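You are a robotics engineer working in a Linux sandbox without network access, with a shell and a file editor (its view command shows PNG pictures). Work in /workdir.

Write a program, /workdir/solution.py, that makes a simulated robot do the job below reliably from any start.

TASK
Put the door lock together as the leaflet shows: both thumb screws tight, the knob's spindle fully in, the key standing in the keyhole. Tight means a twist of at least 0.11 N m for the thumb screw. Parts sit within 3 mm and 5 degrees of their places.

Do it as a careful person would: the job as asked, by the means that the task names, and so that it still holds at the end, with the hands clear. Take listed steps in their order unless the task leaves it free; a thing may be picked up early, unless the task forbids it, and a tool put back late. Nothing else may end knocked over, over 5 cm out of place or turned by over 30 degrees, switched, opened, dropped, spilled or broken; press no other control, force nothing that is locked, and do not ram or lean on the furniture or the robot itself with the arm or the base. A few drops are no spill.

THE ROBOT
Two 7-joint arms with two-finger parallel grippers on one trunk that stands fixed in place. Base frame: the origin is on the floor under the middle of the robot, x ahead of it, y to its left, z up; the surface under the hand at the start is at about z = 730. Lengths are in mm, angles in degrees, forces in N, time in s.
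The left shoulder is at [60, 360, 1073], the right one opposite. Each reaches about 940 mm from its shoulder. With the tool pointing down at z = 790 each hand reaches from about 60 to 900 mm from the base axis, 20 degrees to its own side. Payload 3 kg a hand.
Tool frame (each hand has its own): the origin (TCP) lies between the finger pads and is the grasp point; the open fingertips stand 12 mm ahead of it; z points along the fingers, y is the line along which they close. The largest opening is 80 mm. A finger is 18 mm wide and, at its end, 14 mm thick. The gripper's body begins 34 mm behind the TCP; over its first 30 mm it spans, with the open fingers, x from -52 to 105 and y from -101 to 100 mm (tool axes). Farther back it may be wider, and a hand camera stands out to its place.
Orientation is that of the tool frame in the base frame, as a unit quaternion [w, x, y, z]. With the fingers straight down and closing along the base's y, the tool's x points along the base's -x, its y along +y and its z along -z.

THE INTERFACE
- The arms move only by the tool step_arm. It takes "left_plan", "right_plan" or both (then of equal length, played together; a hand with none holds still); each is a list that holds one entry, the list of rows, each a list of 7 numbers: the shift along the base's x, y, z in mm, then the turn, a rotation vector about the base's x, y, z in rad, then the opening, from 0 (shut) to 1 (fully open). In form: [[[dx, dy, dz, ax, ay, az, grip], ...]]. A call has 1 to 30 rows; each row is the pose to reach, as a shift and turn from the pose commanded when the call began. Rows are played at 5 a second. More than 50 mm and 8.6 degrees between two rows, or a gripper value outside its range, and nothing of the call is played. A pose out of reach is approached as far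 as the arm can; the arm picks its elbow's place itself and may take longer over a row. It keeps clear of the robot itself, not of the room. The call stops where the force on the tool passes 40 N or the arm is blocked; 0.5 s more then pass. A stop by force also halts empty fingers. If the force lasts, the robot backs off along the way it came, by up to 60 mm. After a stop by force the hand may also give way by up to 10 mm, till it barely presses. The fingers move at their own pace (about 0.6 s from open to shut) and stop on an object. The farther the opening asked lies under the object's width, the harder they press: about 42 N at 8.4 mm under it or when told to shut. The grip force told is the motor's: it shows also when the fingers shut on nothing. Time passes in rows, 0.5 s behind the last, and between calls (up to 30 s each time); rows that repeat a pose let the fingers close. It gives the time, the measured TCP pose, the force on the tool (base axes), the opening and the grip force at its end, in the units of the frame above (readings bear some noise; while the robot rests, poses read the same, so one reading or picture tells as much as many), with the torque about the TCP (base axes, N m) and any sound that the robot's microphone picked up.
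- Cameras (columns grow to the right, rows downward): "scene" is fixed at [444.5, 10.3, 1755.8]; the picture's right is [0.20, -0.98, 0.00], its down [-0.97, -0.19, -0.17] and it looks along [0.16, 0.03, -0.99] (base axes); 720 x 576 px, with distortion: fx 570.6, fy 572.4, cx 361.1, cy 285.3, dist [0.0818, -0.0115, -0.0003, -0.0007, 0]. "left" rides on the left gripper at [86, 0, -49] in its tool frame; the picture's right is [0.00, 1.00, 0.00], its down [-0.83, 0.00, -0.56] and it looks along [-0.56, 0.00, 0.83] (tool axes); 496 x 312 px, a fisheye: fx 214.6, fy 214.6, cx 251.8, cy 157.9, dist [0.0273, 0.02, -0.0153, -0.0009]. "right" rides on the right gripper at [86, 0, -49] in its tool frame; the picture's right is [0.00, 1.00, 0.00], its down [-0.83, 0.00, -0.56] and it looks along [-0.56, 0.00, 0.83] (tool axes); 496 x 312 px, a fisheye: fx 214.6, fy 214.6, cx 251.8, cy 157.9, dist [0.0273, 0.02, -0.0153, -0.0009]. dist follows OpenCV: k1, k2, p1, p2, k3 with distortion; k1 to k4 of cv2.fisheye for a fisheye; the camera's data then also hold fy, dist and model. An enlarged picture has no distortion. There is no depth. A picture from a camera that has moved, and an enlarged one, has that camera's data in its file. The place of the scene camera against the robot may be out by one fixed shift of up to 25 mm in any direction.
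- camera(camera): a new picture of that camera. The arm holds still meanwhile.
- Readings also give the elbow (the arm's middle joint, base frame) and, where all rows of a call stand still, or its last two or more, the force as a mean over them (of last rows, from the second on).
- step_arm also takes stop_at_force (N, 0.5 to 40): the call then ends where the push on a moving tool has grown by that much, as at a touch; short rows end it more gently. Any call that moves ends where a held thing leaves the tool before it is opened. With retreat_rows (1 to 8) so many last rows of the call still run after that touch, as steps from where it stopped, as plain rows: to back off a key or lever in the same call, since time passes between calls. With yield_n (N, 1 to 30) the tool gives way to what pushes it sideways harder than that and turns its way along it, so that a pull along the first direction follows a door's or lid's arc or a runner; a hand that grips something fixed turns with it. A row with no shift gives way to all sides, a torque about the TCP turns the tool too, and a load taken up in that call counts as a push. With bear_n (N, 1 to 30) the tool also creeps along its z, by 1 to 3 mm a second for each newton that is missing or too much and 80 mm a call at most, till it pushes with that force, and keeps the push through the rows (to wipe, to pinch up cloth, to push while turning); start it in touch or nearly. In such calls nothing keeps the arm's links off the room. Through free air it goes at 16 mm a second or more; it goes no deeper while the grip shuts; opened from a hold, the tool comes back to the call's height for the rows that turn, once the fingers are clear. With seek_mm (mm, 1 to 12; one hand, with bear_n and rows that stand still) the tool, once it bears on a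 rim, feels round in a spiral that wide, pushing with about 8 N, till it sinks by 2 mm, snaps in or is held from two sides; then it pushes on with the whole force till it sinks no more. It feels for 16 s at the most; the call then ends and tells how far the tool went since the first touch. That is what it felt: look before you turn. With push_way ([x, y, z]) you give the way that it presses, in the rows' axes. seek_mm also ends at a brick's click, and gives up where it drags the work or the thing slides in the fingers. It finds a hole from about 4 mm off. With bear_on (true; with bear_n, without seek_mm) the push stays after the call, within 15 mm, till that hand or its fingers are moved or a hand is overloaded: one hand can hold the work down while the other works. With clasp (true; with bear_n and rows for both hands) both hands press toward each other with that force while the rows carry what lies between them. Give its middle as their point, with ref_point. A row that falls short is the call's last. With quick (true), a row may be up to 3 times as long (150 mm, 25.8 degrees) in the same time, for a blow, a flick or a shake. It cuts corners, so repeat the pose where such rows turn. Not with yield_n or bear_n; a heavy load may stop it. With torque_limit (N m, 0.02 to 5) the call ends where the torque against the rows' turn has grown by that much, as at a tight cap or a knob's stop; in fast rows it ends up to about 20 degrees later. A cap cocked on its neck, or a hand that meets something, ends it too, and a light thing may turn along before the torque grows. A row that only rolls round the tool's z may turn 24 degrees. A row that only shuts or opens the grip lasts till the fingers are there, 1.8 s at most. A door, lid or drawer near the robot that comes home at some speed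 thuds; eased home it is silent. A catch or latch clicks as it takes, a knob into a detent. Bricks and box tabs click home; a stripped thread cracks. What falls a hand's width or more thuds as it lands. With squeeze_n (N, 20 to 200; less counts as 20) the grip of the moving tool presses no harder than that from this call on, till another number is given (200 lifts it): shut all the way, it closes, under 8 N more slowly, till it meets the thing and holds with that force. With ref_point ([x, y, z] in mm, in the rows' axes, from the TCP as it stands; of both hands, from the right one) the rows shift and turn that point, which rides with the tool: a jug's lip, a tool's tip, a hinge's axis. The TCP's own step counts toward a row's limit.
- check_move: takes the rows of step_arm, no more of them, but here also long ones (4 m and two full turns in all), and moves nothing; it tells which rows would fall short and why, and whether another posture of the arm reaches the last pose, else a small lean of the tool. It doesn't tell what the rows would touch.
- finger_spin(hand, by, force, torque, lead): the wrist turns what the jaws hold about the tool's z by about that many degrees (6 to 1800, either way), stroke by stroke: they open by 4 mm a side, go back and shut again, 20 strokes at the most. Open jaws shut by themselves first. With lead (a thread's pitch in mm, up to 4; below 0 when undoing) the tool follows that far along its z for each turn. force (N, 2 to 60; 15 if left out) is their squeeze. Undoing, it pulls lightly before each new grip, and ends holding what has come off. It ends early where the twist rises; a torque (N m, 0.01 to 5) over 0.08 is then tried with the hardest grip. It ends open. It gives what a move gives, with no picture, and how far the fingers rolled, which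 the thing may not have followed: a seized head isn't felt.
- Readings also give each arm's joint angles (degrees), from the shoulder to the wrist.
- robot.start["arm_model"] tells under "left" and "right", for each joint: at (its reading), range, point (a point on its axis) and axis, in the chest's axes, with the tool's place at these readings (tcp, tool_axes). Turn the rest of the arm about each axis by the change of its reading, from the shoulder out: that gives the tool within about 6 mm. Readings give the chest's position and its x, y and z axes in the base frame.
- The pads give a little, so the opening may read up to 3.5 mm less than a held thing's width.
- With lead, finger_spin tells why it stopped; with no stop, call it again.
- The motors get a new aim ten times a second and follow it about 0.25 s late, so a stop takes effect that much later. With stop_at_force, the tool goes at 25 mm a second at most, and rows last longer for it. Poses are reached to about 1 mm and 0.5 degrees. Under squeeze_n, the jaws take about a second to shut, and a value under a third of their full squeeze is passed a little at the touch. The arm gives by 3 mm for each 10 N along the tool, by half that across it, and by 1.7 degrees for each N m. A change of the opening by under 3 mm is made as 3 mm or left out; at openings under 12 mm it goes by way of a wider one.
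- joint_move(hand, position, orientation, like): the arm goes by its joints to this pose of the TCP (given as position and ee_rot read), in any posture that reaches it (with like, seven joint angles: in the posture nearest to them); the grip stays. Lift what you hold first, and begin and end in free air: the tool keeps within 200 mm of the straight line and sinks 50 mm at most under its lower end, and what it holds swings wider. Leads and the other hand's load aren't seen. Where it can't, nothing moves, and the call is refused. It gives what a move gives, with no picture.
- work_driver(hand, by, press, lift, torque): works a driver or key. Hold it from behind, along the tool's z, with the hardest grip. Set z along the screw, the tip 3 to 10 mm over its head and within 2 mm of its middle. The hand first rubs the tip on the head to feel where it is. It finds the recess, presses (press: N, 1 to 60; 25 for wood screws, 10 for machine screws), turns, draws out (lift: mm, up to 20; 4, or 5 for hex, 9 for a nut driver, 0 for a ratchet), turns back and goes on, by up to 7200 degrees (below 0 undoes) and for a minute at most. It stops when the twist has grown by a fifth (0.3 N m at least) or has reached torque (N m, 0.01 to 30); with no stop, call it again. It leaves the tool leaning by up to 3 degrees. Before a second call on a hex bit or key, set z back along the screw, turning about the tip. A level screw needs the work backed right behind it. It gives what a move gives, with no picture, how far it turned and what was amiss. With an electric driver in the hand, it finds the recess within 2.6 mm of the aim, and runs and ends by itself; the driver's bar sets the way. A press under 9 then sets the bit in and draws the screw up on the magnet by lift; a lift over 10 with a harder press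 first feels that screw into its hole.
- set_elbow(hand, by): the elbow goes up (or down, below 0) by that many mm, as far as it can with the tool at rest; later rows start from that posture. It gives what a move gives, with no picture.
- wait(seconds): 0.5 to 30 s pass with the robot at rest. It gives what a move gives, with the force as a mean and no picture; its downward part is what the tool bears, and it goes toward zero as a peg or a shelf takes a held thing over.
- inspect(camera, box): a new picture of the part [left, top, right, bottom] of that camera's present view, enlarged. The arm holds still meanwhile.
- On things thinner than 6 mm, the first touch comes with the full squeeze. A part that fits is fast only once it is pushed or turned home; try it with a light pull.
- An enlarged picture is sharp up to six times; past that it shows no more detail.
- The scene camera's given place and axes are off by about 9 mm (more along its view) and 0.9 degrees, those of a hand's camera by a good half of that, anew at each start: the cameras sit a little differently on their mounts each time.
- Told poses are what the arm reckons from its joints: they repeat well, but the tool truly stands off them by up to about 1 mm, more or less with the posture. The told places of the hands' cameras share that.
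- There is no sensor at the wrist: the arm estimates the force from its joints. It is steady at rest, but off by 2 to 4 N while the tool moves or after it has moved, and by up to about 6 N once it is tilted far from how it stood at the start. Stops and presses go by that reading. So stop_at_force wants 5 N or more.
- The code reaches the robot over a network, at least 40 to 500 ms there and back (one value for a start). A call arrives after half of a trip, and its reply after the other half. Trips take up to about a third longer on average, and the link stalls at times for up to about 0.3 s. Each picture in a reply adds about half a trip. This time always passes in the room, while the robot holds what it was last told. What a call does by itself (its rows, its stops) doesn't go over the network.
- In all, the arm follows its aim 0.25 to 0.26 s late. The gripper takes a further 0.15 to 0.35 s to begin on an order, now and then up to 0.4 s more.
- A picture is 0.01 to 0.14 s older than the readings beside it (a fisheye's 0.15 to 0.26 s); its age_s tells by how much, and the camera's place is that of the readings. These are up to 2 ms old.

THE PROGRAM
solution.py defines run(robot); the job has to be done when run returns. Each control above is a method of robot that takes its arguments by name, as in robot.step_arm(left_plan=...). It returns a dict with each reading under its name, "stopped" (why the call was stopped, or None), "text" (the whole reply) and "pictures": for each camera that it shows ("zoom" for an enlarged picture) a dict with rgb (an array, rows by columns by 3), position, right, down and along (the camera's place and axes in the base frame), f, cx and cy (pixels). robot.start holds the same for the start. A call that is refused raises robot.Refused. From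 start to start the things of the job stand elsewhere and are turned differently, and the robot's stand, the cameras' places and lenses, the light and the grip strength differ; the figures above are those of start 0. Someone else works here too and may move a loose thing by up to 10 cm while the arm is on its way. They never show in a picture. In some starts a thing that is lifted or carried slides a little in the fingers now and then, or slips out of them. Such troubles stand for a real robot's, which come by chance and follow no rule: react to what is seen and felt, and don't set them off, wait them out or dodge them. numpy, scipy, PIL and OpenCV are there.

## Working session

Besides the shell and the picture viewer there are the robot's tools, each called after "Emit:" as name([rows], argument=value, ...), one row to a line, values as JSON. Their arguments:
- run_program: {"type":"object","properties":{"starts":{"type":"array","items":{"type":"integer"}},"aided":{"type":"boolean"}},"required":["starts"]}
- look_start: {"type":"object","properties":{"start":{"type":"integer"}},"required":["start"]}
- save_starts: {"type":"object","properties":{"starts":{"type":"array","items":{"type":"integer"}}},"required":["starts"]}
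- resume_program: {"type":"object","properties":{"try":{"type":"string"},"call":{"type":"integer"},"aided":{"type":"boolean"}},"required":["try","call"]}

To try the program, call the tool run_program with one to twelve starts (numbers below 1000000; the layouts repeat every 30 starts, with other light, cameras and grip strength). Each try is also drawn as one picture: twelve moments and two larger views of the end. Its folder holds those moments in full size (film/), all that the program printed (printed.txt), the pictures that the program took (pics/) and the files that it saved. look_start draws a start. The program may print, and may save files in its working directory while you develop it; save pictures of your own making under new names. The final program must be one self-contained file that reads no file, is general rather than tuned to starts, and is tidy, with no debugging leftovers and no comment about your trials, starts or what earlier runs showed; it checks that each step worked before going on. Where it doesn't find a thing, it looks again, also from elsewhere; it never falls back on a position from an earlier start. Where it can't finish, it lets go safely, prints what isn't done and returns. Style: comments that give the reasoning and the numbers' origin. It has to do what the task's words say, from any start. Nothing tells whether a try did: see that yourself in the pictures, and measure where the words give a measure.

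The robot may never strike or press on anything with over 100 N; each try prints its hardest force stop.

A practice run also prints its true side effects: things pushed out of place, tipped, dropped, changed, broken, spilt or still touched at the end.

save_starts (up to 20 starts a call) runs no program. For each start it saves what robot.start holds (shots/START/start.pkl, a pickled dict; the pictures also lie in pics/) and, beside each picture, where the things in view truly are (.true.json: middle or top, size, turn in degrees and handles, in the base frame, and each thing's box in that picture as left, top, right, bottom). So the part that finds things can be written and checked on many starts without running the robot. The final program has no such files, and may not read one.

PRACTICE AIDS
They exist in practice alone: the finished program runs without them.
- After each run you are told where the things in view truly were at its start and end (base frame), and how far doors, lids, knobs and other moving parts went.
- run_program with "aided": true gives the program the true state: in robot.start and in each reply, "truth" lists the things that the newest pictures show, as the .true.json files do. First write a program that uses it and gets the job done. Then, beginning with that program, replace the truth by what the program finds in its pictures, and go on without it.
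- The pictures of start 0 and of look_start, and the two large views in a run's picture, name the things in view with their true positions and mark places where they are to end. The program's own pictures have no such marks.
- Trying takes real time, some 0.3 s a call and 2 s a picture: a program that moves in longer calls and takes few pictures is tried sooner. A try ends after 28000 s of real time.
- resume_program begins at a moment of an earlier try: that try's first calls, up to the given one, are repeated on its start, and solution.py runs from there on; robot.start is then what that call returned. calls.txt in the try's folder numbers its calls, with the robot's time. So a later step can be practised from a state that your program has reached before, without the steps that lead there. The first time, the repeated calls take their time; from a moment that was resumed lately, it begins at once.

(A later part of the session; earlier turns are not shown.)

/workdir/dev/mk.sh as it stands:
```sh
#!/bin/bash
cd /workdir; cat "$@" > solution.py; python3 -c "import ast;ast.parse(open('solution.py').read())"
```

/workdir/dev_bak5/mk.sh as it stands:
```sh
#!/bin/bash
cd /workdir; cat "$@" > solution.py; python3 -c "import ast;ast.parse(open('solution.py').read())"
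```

```bash
cd /workdir && wc -l dev/p*.py && cat dev/all.sh
```

```text
   234 dev/p1_geom.py
   372 dev/p2_view.py
    84 dev/p3_models.py
   216 dev/p4_arm.py
   352 dev/p5_plan.py
   411 dev/p6_find.py
   149 dev/p7_hands.py
   240 dev/p8_job.py
  2058 total
#!/bin/bash
cd /workdir; dev/mk.sh $(ls dev/p[1-9]_*.py) "$@"
```

```bash
cd /workdir && cat dev/p1_geom.py dev/p2_view.py
```

```text
import copy
import itertools
import math

import cv2
import numpy as np
from numpy.lib.stride_tricks import sliding_window_view
from scipy.ndimage import distance_transform_edt
from scipy.optimize import least_squares
from scipy.spatial import ConvexHull
from scipy.spatial.distance import cdist
from scipy.spatial.transform import Rotation

# ----------------------------------------------------------------------------
# Rigid poses: 4 x 4 matrices, lengths in mm, angles in degrees.
# ----------------------------------------------------------------------------


def pose(x=0.0, y=0.0, z=0.0, yaw=0.0, pitch=0.0, roll=0.0):
    T = np.eye(4)
    T[:3, :3] = Rotation.from_euler("ZYX", [yaw, pitch, roll], degrees=True).as_matrix()
    T[:3, 3] = x, y, z
    return T


def nudge(v):
    """The pose of a shift v[:3] and a rotation vector v[3:]."""
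    T = np.eye(4)
    T[:3, :3] = cv2.Rodrigues(np.radians(np.asarray(v[3:], float)))[0]
    T[:3, 3] = v[:3]
    return T


def twist(T):
    """The inverse of nudge."""
    return np.r_[T[:3, 3], Rotation.from_matrix(T[:3, :3]).as_rotvec(degrees=True)]


def inv(T):
    out = np.eye(4)
    out[:3, :3] = T[:3, :3].T
    out[:3, 3] = -T[:3, :3].T @ T[:3, 3]
    return out


def apply(T, points):
    return np.asarray(points, float) @ T[:3, :3].T + T[:3, 3]


def norm(v):
    return float(np.linalg.norm(v))


def wrap(angle, period=360.0):
    return (angle + period / 2) % period - period / 2


def yaw_of(T):
    return math.degrees(math.atan2(T[1, 0] - T[0, 1], T[0, 0] + T[1, 1]))


def gap(A, B, points):
    """How far the points of a thing move at most between poses A and B."""
    return float(np.linalg.norm(apply(A, points) - apply(B, points), axis=1).max())


def tilt_of(T):
    return math.degrees(math.acos(min(1.0, max(-1.0, T[2, 2]))))


# ----------------------------------------------------------------------------
# Solids with flat faces. A solid is a list of faces, a face a list of loops.
# ----------------------------------------------------------------------------


def circle(r, x=0.0, y=0.0, n=20):
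    a = np.arange(n) * 2 * np.pi / n
    return np.c_[x + r * np.cos(a), y + r * np.sin(a)]


def rect(x0, x1, y0, y1):
    return np.array([[x0, y0], [x1, y0], [x1, y1], [x0, y1]], float)


def walls(rings):
    return [[np.array([a[i - 1], a[i], b[i], b[i - 1]])] for a, b in zip(rings, rings[1:]) for i in range(len(a))]


def loft(levels, holes=()):
    """The solid through (outline, z) levels from below; holes are given the same way."""
    faces, bottom, top = [], [], []
    for k, stack in enumerate([levels, *holes]):
        rings = [np.c_[np.asarray(line, float), np.full(len(line), z)] for line, z in stack]
        counterclockwise = cv2.contourArea(np.float32(rings[0][:, :2]), True) > 0
        if counterclockwise != (k == 0):
            rings = [ring[::-1] for ring in rings]
        faces += walls(rings)
        bottom.append(rings[0][::-1])
        top.append(rings[-1])
    return faces + [bottom, top]


def prism(outline, z0, z1, *holes):
    return loft([(outline, z0), (outline, z1)], [[(h, z0), (h, z1)] for h in holes])


def box(x0, x1, y0, y1, z0, z1):
    return prism(rect(x0, x1, y0, y1), z0, z1)


def lathe(profile, x=0.0, y=0.0, bore=0.0, n=20):
    """The solid of revolution of (radius, z) points, with a bore of that radius."""
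    hole = [[(circle(bore, x, y, n), profile[i][1]) for i in (0, -1)]] if bore else []
    return loft([(circle(r, x, y, n), z) for r, z in profile], hole)


def wire(path, r):
    """A round wire along a path that is nowhere upright."""
    path = np.array(path, float)
    rings = []
    for point, run in zip(path, np.gradient(path, axis=0)):
        side = np.cross(run, [0, 0, 1])
        rings.append(point + circle(r, n=12) @ [side / norm(side), np.cross(run, side) / norm(run) / norm(side)])
    return walls(rings) + [[rings[0][::-1]], [rings[-1]]]


def placed(T, solid):
    return [[apply(T, loop) for loop in face] for face in solid]


class Shape:
    """Solids joined into one thing, sorted by their look: brass, grey (iron, steel, paper) or wood."""

    def __init__(self, brass=(), grey=(), wood=()):
        self.faces, sides, owner, normals, edges, pairs = [], [], [], [], [], []
        for look, solid in [(k, solid) for k, group in enumerate((brass, grey, wood)) for solid in group]:
            unpaired = {}
            for face in solid:
                number = len(normals)
                self.faces.append((face, look))
                area = np.cross(face[0], np.roll(face[0], -1, 0)).sum(0)
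                normals.append(area / (norm(area) + 1e-12))
                for loop in face:
                    for a, b in zip(loop, np.roll(loop, -1, 0)):
                        sides.append((a, b))
                        owner.append(number)
                        other = unpaired.pop((b.tobytes(), a.tobytes()), None)
                        if other is None:
                            unpaired[a.tobytes(), b.tobytes()] = number
                        else:
                            edges.append((a, b))
                            pairs.append((other, number))
        self.sides, self.owner = np.array(sides), np.array(owner)
        self.normals, self.edges, self.pairs = np.array(normals), np.array(edges), np.array(pairs)
        first = np.unique(self.owner, return_index=True)[1]
        self.offsets = (self.sides[first, 0] * self.normals).sum(1)
        # Facets of round faces meet at 30 degrees or less and draw no line.
        self.sharp = (self.normals[self.pairs[:, 0]] * self.normals[self.pairs[:, 1]]).sum(1) < 0.82
        self.points = np.unique(self.sides[:, 0].round(2), axis=0)
        self.middle = (self.points.min(0) + self.points.max(0)) / 2
        self.radius = float(np.linalg.norm(self.points - self.middle, axis=1).max())

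    def relief(self, T, cell, border=8):
        """This shape at T from above: the first cell's number, and each cell's height and look (-1: none)."""
        ends = apply(T, self.points)[:, :2]
        first = np.floor((ends.min(0) - border) / cell).astype(int)
        size = np.ceil((ends.max(0) + border) / cell).astype(int) - first + 1
        heights, looks = np.full(size[::-1], -1e3, np.float32), np.full(size[::-1], -1, np.int8)
        for (face, look), normal in zip(self.faces, self.normals @ T[:3, :3].T):
            if normal[2] > 0.02:
                loops = [apply(T, loop) for loop in face]
                cells = [loop[:, :2] / cell - first for loop in loops]
                low, high = np.floor(cells[0].min(0)).astype(int), np.ceil(cells[0].max(0)).astype(int) + 1
                mask = np.zeros((high - low)[::-1], np.uint8)
                cv2.fillPoly(mask, [np.int32(np.rint((c - low) * 16)) for c in cells], 1, shift=4)
                x, y = ((np.arange(low[k], high[k]) + first[k]) * cell for k in (0, 1))
                z = (normal @ loops[0][0] - normal[0] * x - normal[1] * y[:, None]) / normal[2]
                z = np.clip(z, loops[0][:, 2].min(), loops[0][:, 2].max())
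                window = np.s_[low[1]:high[1], low[0]:high[0]]
                above = (mask > 0) & (z > heights[window])
                heights[window][above], looks[window][above] = z[above], look
        return first, heights, looks

    def resting(self, up):
        """The pose in which this shape stands on z = 0 with that direction of its own pointing up."""
        T = nudge(np.r_[0, 0, 0, Rotation.align_vectors([[0, 0, 1]], [up])[0].as_rotvec(degrees=True)])
        return pose(z=-apply(T, self.points)[:, 2].min()) @ T

    def facing(self, eye):
        return self.normals @ eye > self.offsets

    def hides(self, eye, points):
        """Which of the points lie behind this shape, seen from eye (all in its own frame)."""
        hidden = np.zeros(len(points), bool)
        keep = self.facing(eye)[self.owner]
        if not len(points) or not keep.any():
            return hidden
        faces, first = np.unique(self.owner[keep], return_index=True)
        rays = points - eye
        # Crossing counts in a picture plane that is square to the line of sight.
        along = (self.middle - eye) / norm(self.middle - eye)
        right = np.cross(along, [0.36, 0.48, 0.8])
        axes = np.array([right, np.cross(along, right), along]).T
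        ends, seen = (self.sides[keep] - eye) @ axes, rays @ axes
        ends = np.float32(ends[..., :2] / np.maximum(ends[..., 2:], 1.0))
        near = np.flatnonzero(seen[:, 2] > 1.0)
        uv = np.float32(seen[near, :2] / seen[near, 2:])
        inside = ((uv > ends.min((0, 1))) & (uv < ends.max((0, 1)))).all(1)
        near, uv = near[inside], uv[inside]
        if not len(near):
            return hidden
        (u0, v0), (u1, v1), u, v = ends[:, 0].T, ends[:, 1].T, uv[:, :1], uv[:, 1:]
        crosses = ((v0 > v) != (v1 > v)) & (((u1 - u0) * (v - v0) > (u - u0) * (v1 - v0)) == (v1 > v0))
        covered = np.logical_xor.reduceat(crosses, first, axis=1)
        behind = points[near] @ self.normals[faces].T < self.offsets[faces] - 0.15
        hidden[near] = (covered & behind).any(1)
        return hidden

    def outline(self, eye, step):
        """Edge numbers and places along them, every step mm on the lines that eye would see."""
        front = self.facing(eye)[self.pairs]
        drawn = np.flatnonzero((front[:, 0] != front[:, 1]) | (self.sharp & front.any(1)))
        run = self.edges[drawn, 1] - self.edges[drawn, 0]
        sight = self.edges[drawn].mean(1) - eye
        length = np.linalg.norm(np.cross(run, sight), axis=1) / np.linalg.norm(sight, axis=1)
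        total = np.cumsum(length)
        marks = np.arange(step / 2, total[-1], step)
        k = np.searchsorted(total, marks)
        return drawn[k], np.clip(1 - (total[k] - marks) / length[k], 0.02, 0.98)

    def at(self, edge, t):
        """Points and directions for what outline gave."""
        run = self.edges[edge, 1] - self.edges[edge, 0]
        return self.edges[edge, 0] + run * t[:, None], run / np.linalg.norm(run, axis=1, keepdims=True)
# ----------------------------------------------------------------------------
# Seeing. The parts are shiny and mirror the table, so their colour says
# little; they are found and measured by laying their edges on the pictures'.
# ----------------------------------------------------------------------------

# The hand camera in the tool frame, from the robot's data sheet.
MOUNT = np.eye(4)
MOUNT[:3, :3] = Rotation.from_matrix([[0, -0.8268, -0.5625], [1, 0, 0], [0, -0.5625, 0.8268]]).as_matrix()
MOUNT[:3, 3] = 86, 0, -48.7
BINS = 8  # edge directions that are told apart when searching


def edge_maps(tone, level):
    """Per edge direction, how much each pixel looks like such an edge (0 to 1); level is a half-sure slope."""
    gx, gy = (cv2.Sobel(tone, cv2.CV_32F, *order, scale=1 / 8) for order in ((1, 0), (0, 1)))
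    add = np.ones((1, 3), np.float32)
    xx, yy, xy = (cv2.transform(product, add) for product in (gx * gx, gy * gy, gx * gy))
    angles = np.arange(BINS) * 2 * np.pi / BINS
    scale = 1 / (xx + yy + level ** 2)
    c, s = (xx - yy) * scale, 2 * xy * scale
    return np.array([np.maximum(math.cos(a) * c + math.sin(a) * s, 0) for a in angles])


def tolerant(maps, radius):
    """Edge maps that forgive a miss by radius pixels, but still like a hit best."""
    disc = cv2.getStructuringElement(cv2.MORPH_ELLIPSE, (2 * radius + 1,) * 2)
    return np.array([cv2.blur(cv2.dilate(m, disc), (radius | 1,) * 2) for m in maps])


def hues(tone):
    """Red over blue and red over green, which do not change with the brightness."""
    logs = np.log(np.maximum(np.exp(tone) - 17, 1))
    return logs[..., :1] - logs[..., :0:-1]


def direction_bin(normal):
    return np.rint(np.arctan2(normal[..., 1], normal[..., 0]) * BINS / np.pi).astype(int) % BINS


class View:
    """An enlarged (pinhole) picture of a hand camera."""

    def __init__(self, picture, arm):
        self.rgb, self.f, self.arm = picture["rgb"], picture["f"], arm
        self.centre = np.array([picture["cx"], picture["cy"]], float)
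        self.told = np.eye(4)
        axes = np.array([picture["right"], picture["down"], picture["along"]], float).T
        self.told[:3, :3] = Rotation.from_matrix(axes).as_matrix()
        self.told[:3, 3] = picture["position"]
        self.tool = self.told @ inv(MOUNT)
        self.blockers = []  # (shape, pose) of the fingers and of what they held
        # Logarithms make an edge on black iron count like one on bright brass.
        self.tone = cv2.GaussianBlur(np.log(np.float32(self.rgb) + 25), (0, 0), 0.7)
        self.maps = {}

    @property
    def camera(self):
        return self.told @ self.arm.mounting

    def pixels(self, points):
        """Where points of the camera's frame show."""
        return self.f * points[..., :2] / np.maximum(points[..., 2:], 1.0) + self.centre

    def shows(self, uv, margin=4):
        return ((uv > margin) & (uv < np.array(self.rgb.shape[1::-1]) - 1 - margin)).all(-1)

    def lines(self, T, points, directions):
        """Camera coordinates, pixels and picture normals of edge points of a thing at T."""
        seen = inv(self.camera) @ T
        local = apply(seen, points)
        uv = self.pixels(local)
        run = self.pixels(local + 0.1 * directions @ seen[:3, :3].T) - uv
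        run /= np.linalg.norm(run, axis=1, keepdims=True) + 1e-9
        return local, uv, np.c_[-run[:, 1], run[:, 0]]

    def samples(self, shape, T, others=(), spacing=4.0):
        """Points and directions, some pixels apart, on those edges of shape at T that show here."""
        camera = self.camera
        middle = apply(inv(camera) @ T, shape.middle)
        step = spacing * max(middle[2], 40.0) / self.f
        points, directions = shape.at(*shape.outline((inv(T) @ camera)[:3, 3], step))
        world = apply(T, points)
        local = apply(inv(camera), world)
        keep = np.flatnonzero(self.shows(self.pixels(local)) & (local[:, 2] > 10))
        for other, where in [(shape, T), *others, *self.blockers]:
            if other is not shape or where is T:
                back = inv(where)
                keep = keep[~other.hides(apply(back, camera[:3, 3]), apply(back, world[keep]))]
        return points[keep], directions[keep]

    def nearest_edges(self, uv, normal, reach):
        """The picture's edge next to each sample: its offset in pixels, and how sure it is."""
        offsets = np.arange(-reach - 2, reach + 3, dtype=np.float32)
        run = np.c_[normal[:, 1], -normal[:, 0]]
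        profile = 0
        for side in (-1.5, 0, 1.5):
            grid = np.float32((uv + side * run)[:, None] + offsets[None, :, None] * normal[:, None])
            profile = profile + cv2.remap(self.tone, grid, None, cv2.INTER_LINEAR,
                                          borderMode=cv2.BORDER_REPLICATE) / 3
        slope = np.linalg.norm(profile[:, 2:] - profile[:, :-2], axis=2) / 2
        left, mid, right = slope[:, :-2], slope[:, 1:-1], slope[:, 2:]
< truncated lines 336-361 >
...        for m in tolerant(maps, round(scale))])
        return np.uint8(np.maximum(maps - 0.3 * np.roll(maps, BINS // 2, 0), 0))


class Fit:
    """A measured pose. support is the share of the expected edges that the pictures show."""

    def __init__(self, T, support, information, count):
        self.T, self.support, self.information, self.count = T, float(support), information, count
        # For comparing unlike poses: a quarter of any outline finds some edge by chance.
        self.evidence = (self.support - 0.25) * math.sqrt(count)


def refine(shape, T, views, spread, frame, start=np.zeros(6), others=(), reaches=(1.6, 1.0, 0.6, 0.45)):
    """Least squares on the edges. The pose is T moved by a twist in frame, whose standard
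    deviations beforehand are spread; each round looks for edges within its reach (mm)."""
    local, v = inv(frame) @ T, np.array(start, float)
    prior = np.diag(1 / np.square(spread))
    samples = [view.samples(shape, frame @ nudge(v) @ local, others) for view in views]
    used = [(view, s) for view, s in zip(views, samples) if len(s[0]) >= 12]
    count = sum(len(s[0]) for _, s in used)
    information, support = np.zeros((6, 6)), 0.0
    for reach in reaches:
        T = frame @ nudge(v) @ local
        information, pull, support = np.zeros((6, 6)), np.zeros(6), 0.0
        for view, (points, directions) in used:
            seen, uv, normal = view.lines(T, points, directions)
            pixel = seen[:, 2] / view.f  # mm per pixel
            span = int(np.clip(round(reach / pixel.mean()), 2, 24))
            offset, sure = view.nearest_edges(uv, normal, span)
            across = np.c_[normal, -(normal * seen[:, :2]).sum(1) / seen[:, 2]]
            across = across @ (inv(view.camera) @ frame)[:3, :3]
            J = np.c_[across, np.radians(np.cross(apply(inv(frame) @ T, points) - v[:3], across))]
            # However many samples a picture gives, the shapes are good to about 0.05 mm only.
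            variance = (0.05 ** 2 + (0.1 * pixel.mean()) ** 2) * max(len(points), 100)
            weight = sure / (1 + (offset / max(0.7, 0.3 * span)) ** 2) ** 2 / variance
            information += J.T @ (J * weight[:, None])
            pull += J.T @ (weight * offset * pixel)
            support += (sure * np.exp(-(offset / np.maximum(0.4 / pixel, 1.0)) ** 2)).sum() / count
        v += np.linalg.solve(information + prior, pull - prior @ v)
    return Fit(frame @ nudge(v) @ local, support, information, count)


def likely_twists(shape, T, views, spread, frame, others, count):
    """The twists within two spreads that lay the edges best, by a random search that narrows down."""
    local = inv(frame) @ T
    tables = []
    for view in views:
        points, directions = view.samples(shape, T, others, 6.0)
        if len(points) >= 8:
            pick = np.unique(np.linspace(0, len(points) - 1, max(60, 240 // len(views))).astype(int))
            seen, _, normal = view.lines(T, points[pick], directions[pick])
            tables.append((view, np.float32(apply(local, points[pick])), direction_bin(normal), seen[:, 2].mean()))
    if not tables:
        return [np.zeros(6)]
    rng = np.random.default_rng(1)
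    twists = np.r_[np.zeros((1, 6)), rng.uniform(-2, 2, (1500, 6)) * spread]
    arm = np.r_[np.ones(3), np.full(3, np.radians(np.linalg.norm(apply(local, shape.points), axis=1).max()))]
    slack = max(0.3 * (spread * arm).max(), 0.6)
    for scatter in (0.35, 0.2, 0.1, 0):
        turns = Rotation.from_rotvec(twists[:, 3:], degrees=True).as_matrix()
        score = 0
        for view, points, bins, depth in tables:
            seen = inv(view.camera) @ frame
            moved = np.float32(seen[:3, :3] @ turns) @ points.T + np.float32(apply(seen, twists[:, :3]))[..., None]
            uv = moved[:, :2] * np.float32(view.f / 2) / np.maximum(moved[:, 2:], 1) + np.float32(view.centre / 2)[:, None]
            uv = np.clip(uv, 0, 247).astype(np.int32)
            score = score + view.response(slack * view.f / depth)[bins, uv[:, 1], uv[:, 0]].sum(1, dtype=float)
        twists = twists[np.argsort(-score * (1 - 0.004 * np.square(twists / spread).sum(1)))[:40]]
        if scatter:
            twists = np.r_[twists, np.repeat(twists, 14, 0) + rng.normal(0, scatter, (560, 6)) * spread]
            slack = max(0.6 * slack, 0.5)
    chosen = []
    for v in twists:
        if all(np.abs((v - other) * arm).max() > 1.5 for other in chosen):
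            chosen.append(v)
    return chosen[:count]


def measure(shape, T, views, spread, others=(), frame=None, tries=2):
    """The pose near T that the views support best. spread tells how far off T may be
    (mm along and degrees about the axes of frame: level, through the thing's middle, if left out)."""
    frame = pose(*apply(T, shape.middle)) if frame is None else frame
    spread = np.array(spread, float)
    starts = likely_twists(shape, T, views, spread, frame, others, tries)
    return max((refine(shape, T, views, spread, frame, v, others) for v in starts), key=lambda fit: fit.support)


def best_yaw(shape, T, views, others=(), period=360):
    """A round thing's edges fit at any yaw, so all of them are tried for the rest of it."""
    spread = np.array([0.3, 0.3, 0.3, 0.3, 0.3, 4])
    return max((refine(shape, T @ pose(yaw=yaw), views, spread, T, others=others) for yaw in range(0, period, 10)),
               key=lambda fit: fit.support)


def any_poses(shape, views, near, floor, others, count):
    """Rough poses, all different, for a thing that lies anyhow over the floor, its middle within 24 mm of near."""
    cell = max(1.4, shape.radius / 20)
    places = np.mgrid[-24:24:cell, -24:24:cell, 1:56:1.3 * cell].reshape(3, -1).T + [*near[:2], floor]
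    centre = places.mean(0)
    # So many random turns that the next one moves the thing's rim by about two cells.
    turns = Rotation.random(200 * math.ceil((shape.radius / cell) ** 3 / 40 + 20), random_state=1)
    matrices = np.float32(turns.as_matrix())
    # What shows of the shape from 300 sides: 48 points with their edges' directions, and the length of it all.
    sides, patterns, lengths = matrices[:300, 2], [], []
    for eye in shape.middle + 200 * sides:
        points, directions = shape.at(*shape.outline(eye, cell / 2))
        shown = np.c_[points - shape.middle, directions][~shape.hides(eye, points)]
        patterns.append(shown[np.linspace(0, len(shown) - 1, 48).astype(int)].reshape(96, 3))
        lengths.append(len(shown))
    patterns, weights, tables = np.float32(patterns), np.sqrt(np.float32(lengths)), []
    for view in views:
        back = inv(view.camera)
        middle = apply(back, centre)
        scale = cell * view.f / middle[2]  # pixels to a cell
        shifts = np.rint((view.pixels(apply(back, places)) - view.pixels(middle)) / scale).astype(int)
        span, rim = np.abs(shifts).max(), int(1.5 * shape.radius / cell)
        maps = view.unexplained(others, view.pixels(middle), scale, span + rim)
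        tables.append((view, back, middle, scale, rim, sliding_window_view(maps, (2 * span + 1,) * 2, (1, 2)), shifts + span))
    best, where = [], []
    for chunk in matrices.reshape(-1, 200, 3, 3):
        score = 0
        for view, back, middle, scale, rim, windows, shifts in tables:
            side = (((view.camera[:3, 3] - centre) @ chunk) @ sides.T).argmax(1)
            seen = patterns[side] @ (back[:3, :3] @ chunk).transpose(0, 2, 1)
            uv = view.pixels(middle + seen[:, ::2])
            bins = direction_bin((view.pixels(middle + seen[:, ::2] + 0.1 * seen[:, 1::2]) - uv) @ [[0, 1], [-1, 0]])
            u, v = np.clip(np.rint((uv - view.pixels(middle)) / scale) + rim, 0, 2 * rim).astype(int).transpose(2, 0, 1)
            # Bare wood scores about 20 of 100 a point, and a long outline that fits says more than a short one.
            hits = (windows[bins, v, u].sum(1, np.int16) - 20 * 48) * weights[side, None, None]
            score = score + hits.transpose(1, 2, 0).copy()[shifts[:, 1], shifts[:, 0]]
        best += list(score.max(0))
        where += list(places[score.argmax(0)])
    best, where, found = np.array(best), np.array(where), []
    for _ in range(count):
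        k = best.argmax()
        alike = (matrices[:, :, 2] @ matrices[k, :, 2] > 0.96) & (np.linalg.norm(where - where[k], axis=1) < 8)
        best[alike] = -np.inf
        found.append(nudge(np.r_[where[k], turns[k].as_rotvec(degrees=True)]) @ pose(*-shape.middle))
    return found


class Chart:
    """Views from above, laid over each other at any height, to search an area for a shape."""

    CELL = 2  # mm

    def __init__(self, views, table, area):
        self.views, self.table, self.levels = views, table, {}
        self.origin = np.array([area[0], area[2]], float)
        self.size = np.array([area[1] - area[0], area[3] - area[2]], int) // self.CELL
        self.allowed = np.ones(self.size[::-1], bool)

    def rectified(self, view, height):
        """(first cell, tone at 1 mm a pixel, mask) of the level plane at that height."""
        camera = view.camera
        corners = (np.array([[0, 0], [495, 0], [0, 495], [495, 495]]) - view.centre) / view.f
        rays = np.c_[corners, np.ones(4)] @ camera[:3, :3].T
        ground = camera[:2, 3] + rays[:, :2] * (camera[2, 3] - self.table - height) / np.maximum(-rays[:, 2:], 0.1)
        first, last = (np.clip((ends - self.origin) // self.CELL, 0, self.size).astype(int)
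                       for ends in (ground.min(0), ground.max(0)))
        if (last - first).min() < 4:
            return None
        seen = inv(camera) @ pose(*(self.origin + first * self.CELL), self.table + height)
        H = np.array([[view.f, 0, view.centre[0]], [0, view.f, view.centre[1]], [0, 0, 1]]) @ seen[:3, [0, 1, 3]]
        size, flags = tuple((last - first) * self.CELL), cv2.INTER_LINEAR | cv2.WARP_INVERSE_MAP
        mask = np.pad(np.ones((488, 488), np.float32), 4)
        for shape, where in view.blockers:
            outline = view.pixels(apply(inv(camera) @ where, shape.points))
            cv2.fillConvexPoly(mask, cv2.convexHull(np.int32(np.clip(outline, -5000, 5000))), 0)
        mask = cv2.warpPerspective(cv2.erode(mask, np.ones((5, 5))), H, size, flags=flags)
        return first, cv2.warpPerspective(view.tone, H, size, flags=flags, borderMode=cv2.BORDER_REPLICATE), mask

    def level(self, height, slack=1):
        """Maps of that height, averaged over the views so that only what lies there agrees:
        edges by direction, then how much each cell looks like brass, like grey and like wood."""
        if (height, slack) not in self.levels:
            total = np.zeros((BINS + 3, *self.size[::-1]), np.float32)
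            seen = np.zeros(self.size[::-1], np.float32)
            for view in self.views:
                found = self.rectified(view, height)
                if found:
                    (i, j), tone, mask = found
                    # Against the table's wood, brass is richer in red over blue and grey things are poorer.
                    warm, red = np.moveaxis(hues(tone) - view.arm.wood, -1, 0)
                    brass, grey = np.clip(warm / 0.15 - 0.4, 0, 1), np.clip(-warm / 0.2 - 0.6, 0, 1)
                    looks = np.array([brass, grey, (1 - brass - grey) * (red < 0.12)])
                    maps = np.r_[tolerant(edge_maps(tone, 0.1), slack), looks][:, ::self.CELL, ::self.CELL]
                    mask = mask[::self.CELL, ::self.CELL]
                    total[:, j:j + mask.shape[0], i:i + mask.shape[1]] += maps * mask
                    seen[j:j + mask.shape[0], i:i + mask.shape[1]] += mask
            total /= np.maximum(seen, 0.5)
            # A place with edges of every direction speaks less for any one of them.
            total[:BINS] = np.maximum(total[:BINS] - 0.3 * np.roll(total[:BINS], BINS // 2, 0), 0)
            self.levels[height, slack] = np.int8(127 * total)
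        return self.levels[height, slack]

    @staticmethod
    def template(shape, lying):
        """Points, and for each its edge's direction or its look, of shape as seen from above:
        on its edges, on its faces, and just outside it (where its look should end)."""
        def some(rows, count):
            rows = rows[rows[:, 2] < rows[:, 2].min() + 90]
            return rows[np.linspace(0, len(rows) - 1, count).astype(int)]

        eye = apply(inv(lying), [0.3, 0.2, 3000])
        points, directions = shape.at(*shape.outline(eye, 1.0))
        edges = np.c_[apply(lying, points), directions @ lying[:3, :3].T][~shape.hides(eye, points)]
        first, heights, looks = shape.relief(lying, 1.0)
        distance, nearest = distance_transform_edt(looks < 0, return_indices=True)
        y, x = np.indices(looks.shape)
        cells = np.stack([x + first[0], y + first[1], heights[tuple(nearest)], looks[tuple(nearest)]], -1)
        order = np.random.default_rng(1).permutation
        faces = np.vstack([order(cells[looks == k])[:200] for k in np.unique(looks[looks >= 0])])
        return some(edges, 72), some(faces, 36), some(order(cells[(distance > 3.5) & (distance < 7)]), 36)

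    def candidates(self, shape, rest, count, slack=1, turns=(0, 360)):
        """(score, pose) of the places where shape, lying as rest says, matches best."""
        lying = pose(*-apply(rest, shape.middle)[:2]) @ rest
        edges, faces, around = self.template(shape, lying)
        wooden = faces[0, 3] == 2  # wood on wood: there is no change of look around it
        points = np.r_[edges[:, :3], faces[:, :3], around[:0 if wooden else None, :3]]
        levels = [self.level(2 + 4 * int(z // 4), slack) for z in np.maximum(points[:, 2], 0)]
        looks = BINS + np.r_[faces[:, 3], around[:, 3]].astype(int)
        w, h = self.size
        best, yaws = np.zeros((h, w), np.int16), np.zeros((h, w), np.float32)
        step = math.degrees((1.5 + slack) / np.linalg.norm(points[:, :2], axis=1).max())
        for yaw in np.arange(*turns, min(step, 10)):
            cells = np.rint(apply(pose(yaw=yaw), points)[:, :2] / self.CELL).astype(int).tolist()
            kinds = np.r_[direction_bin(apply(pose(yaw=yaw + 90), edges[:, 3:])), looks]
            total = np.zeros((h, w), np.int16)
            for n, (maps, k, (i, j)) in enumerate(zip(levels, kinds, cells)):
                shifted = maps[k, max(0, j):h + j, max(0, i):w + i]
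                total[max(0, -j):h - j, max(0, -i):w - i] += shifted if n < len(edges) + len(faces) else -shifted
            yaws[total > best] = yaw
            np.maximum(best, total, out=best)
        best *= self.allowed
        found = []
        for _ in range(count):
            j, i = np.unravel_index(best.argmax(), best.shape)
            x, y = self.origin + self.CELL * np.array([i, j])
            found.append((best[j, i] / 127 / (len(edges) + len(faces)), pose(x, y, self.table, yaws[j, i]) @ lying))
            cv2.circle(best, (int(i), int(j)), 4 + int(shape.radius / 12), 0, -1)
        return found
```

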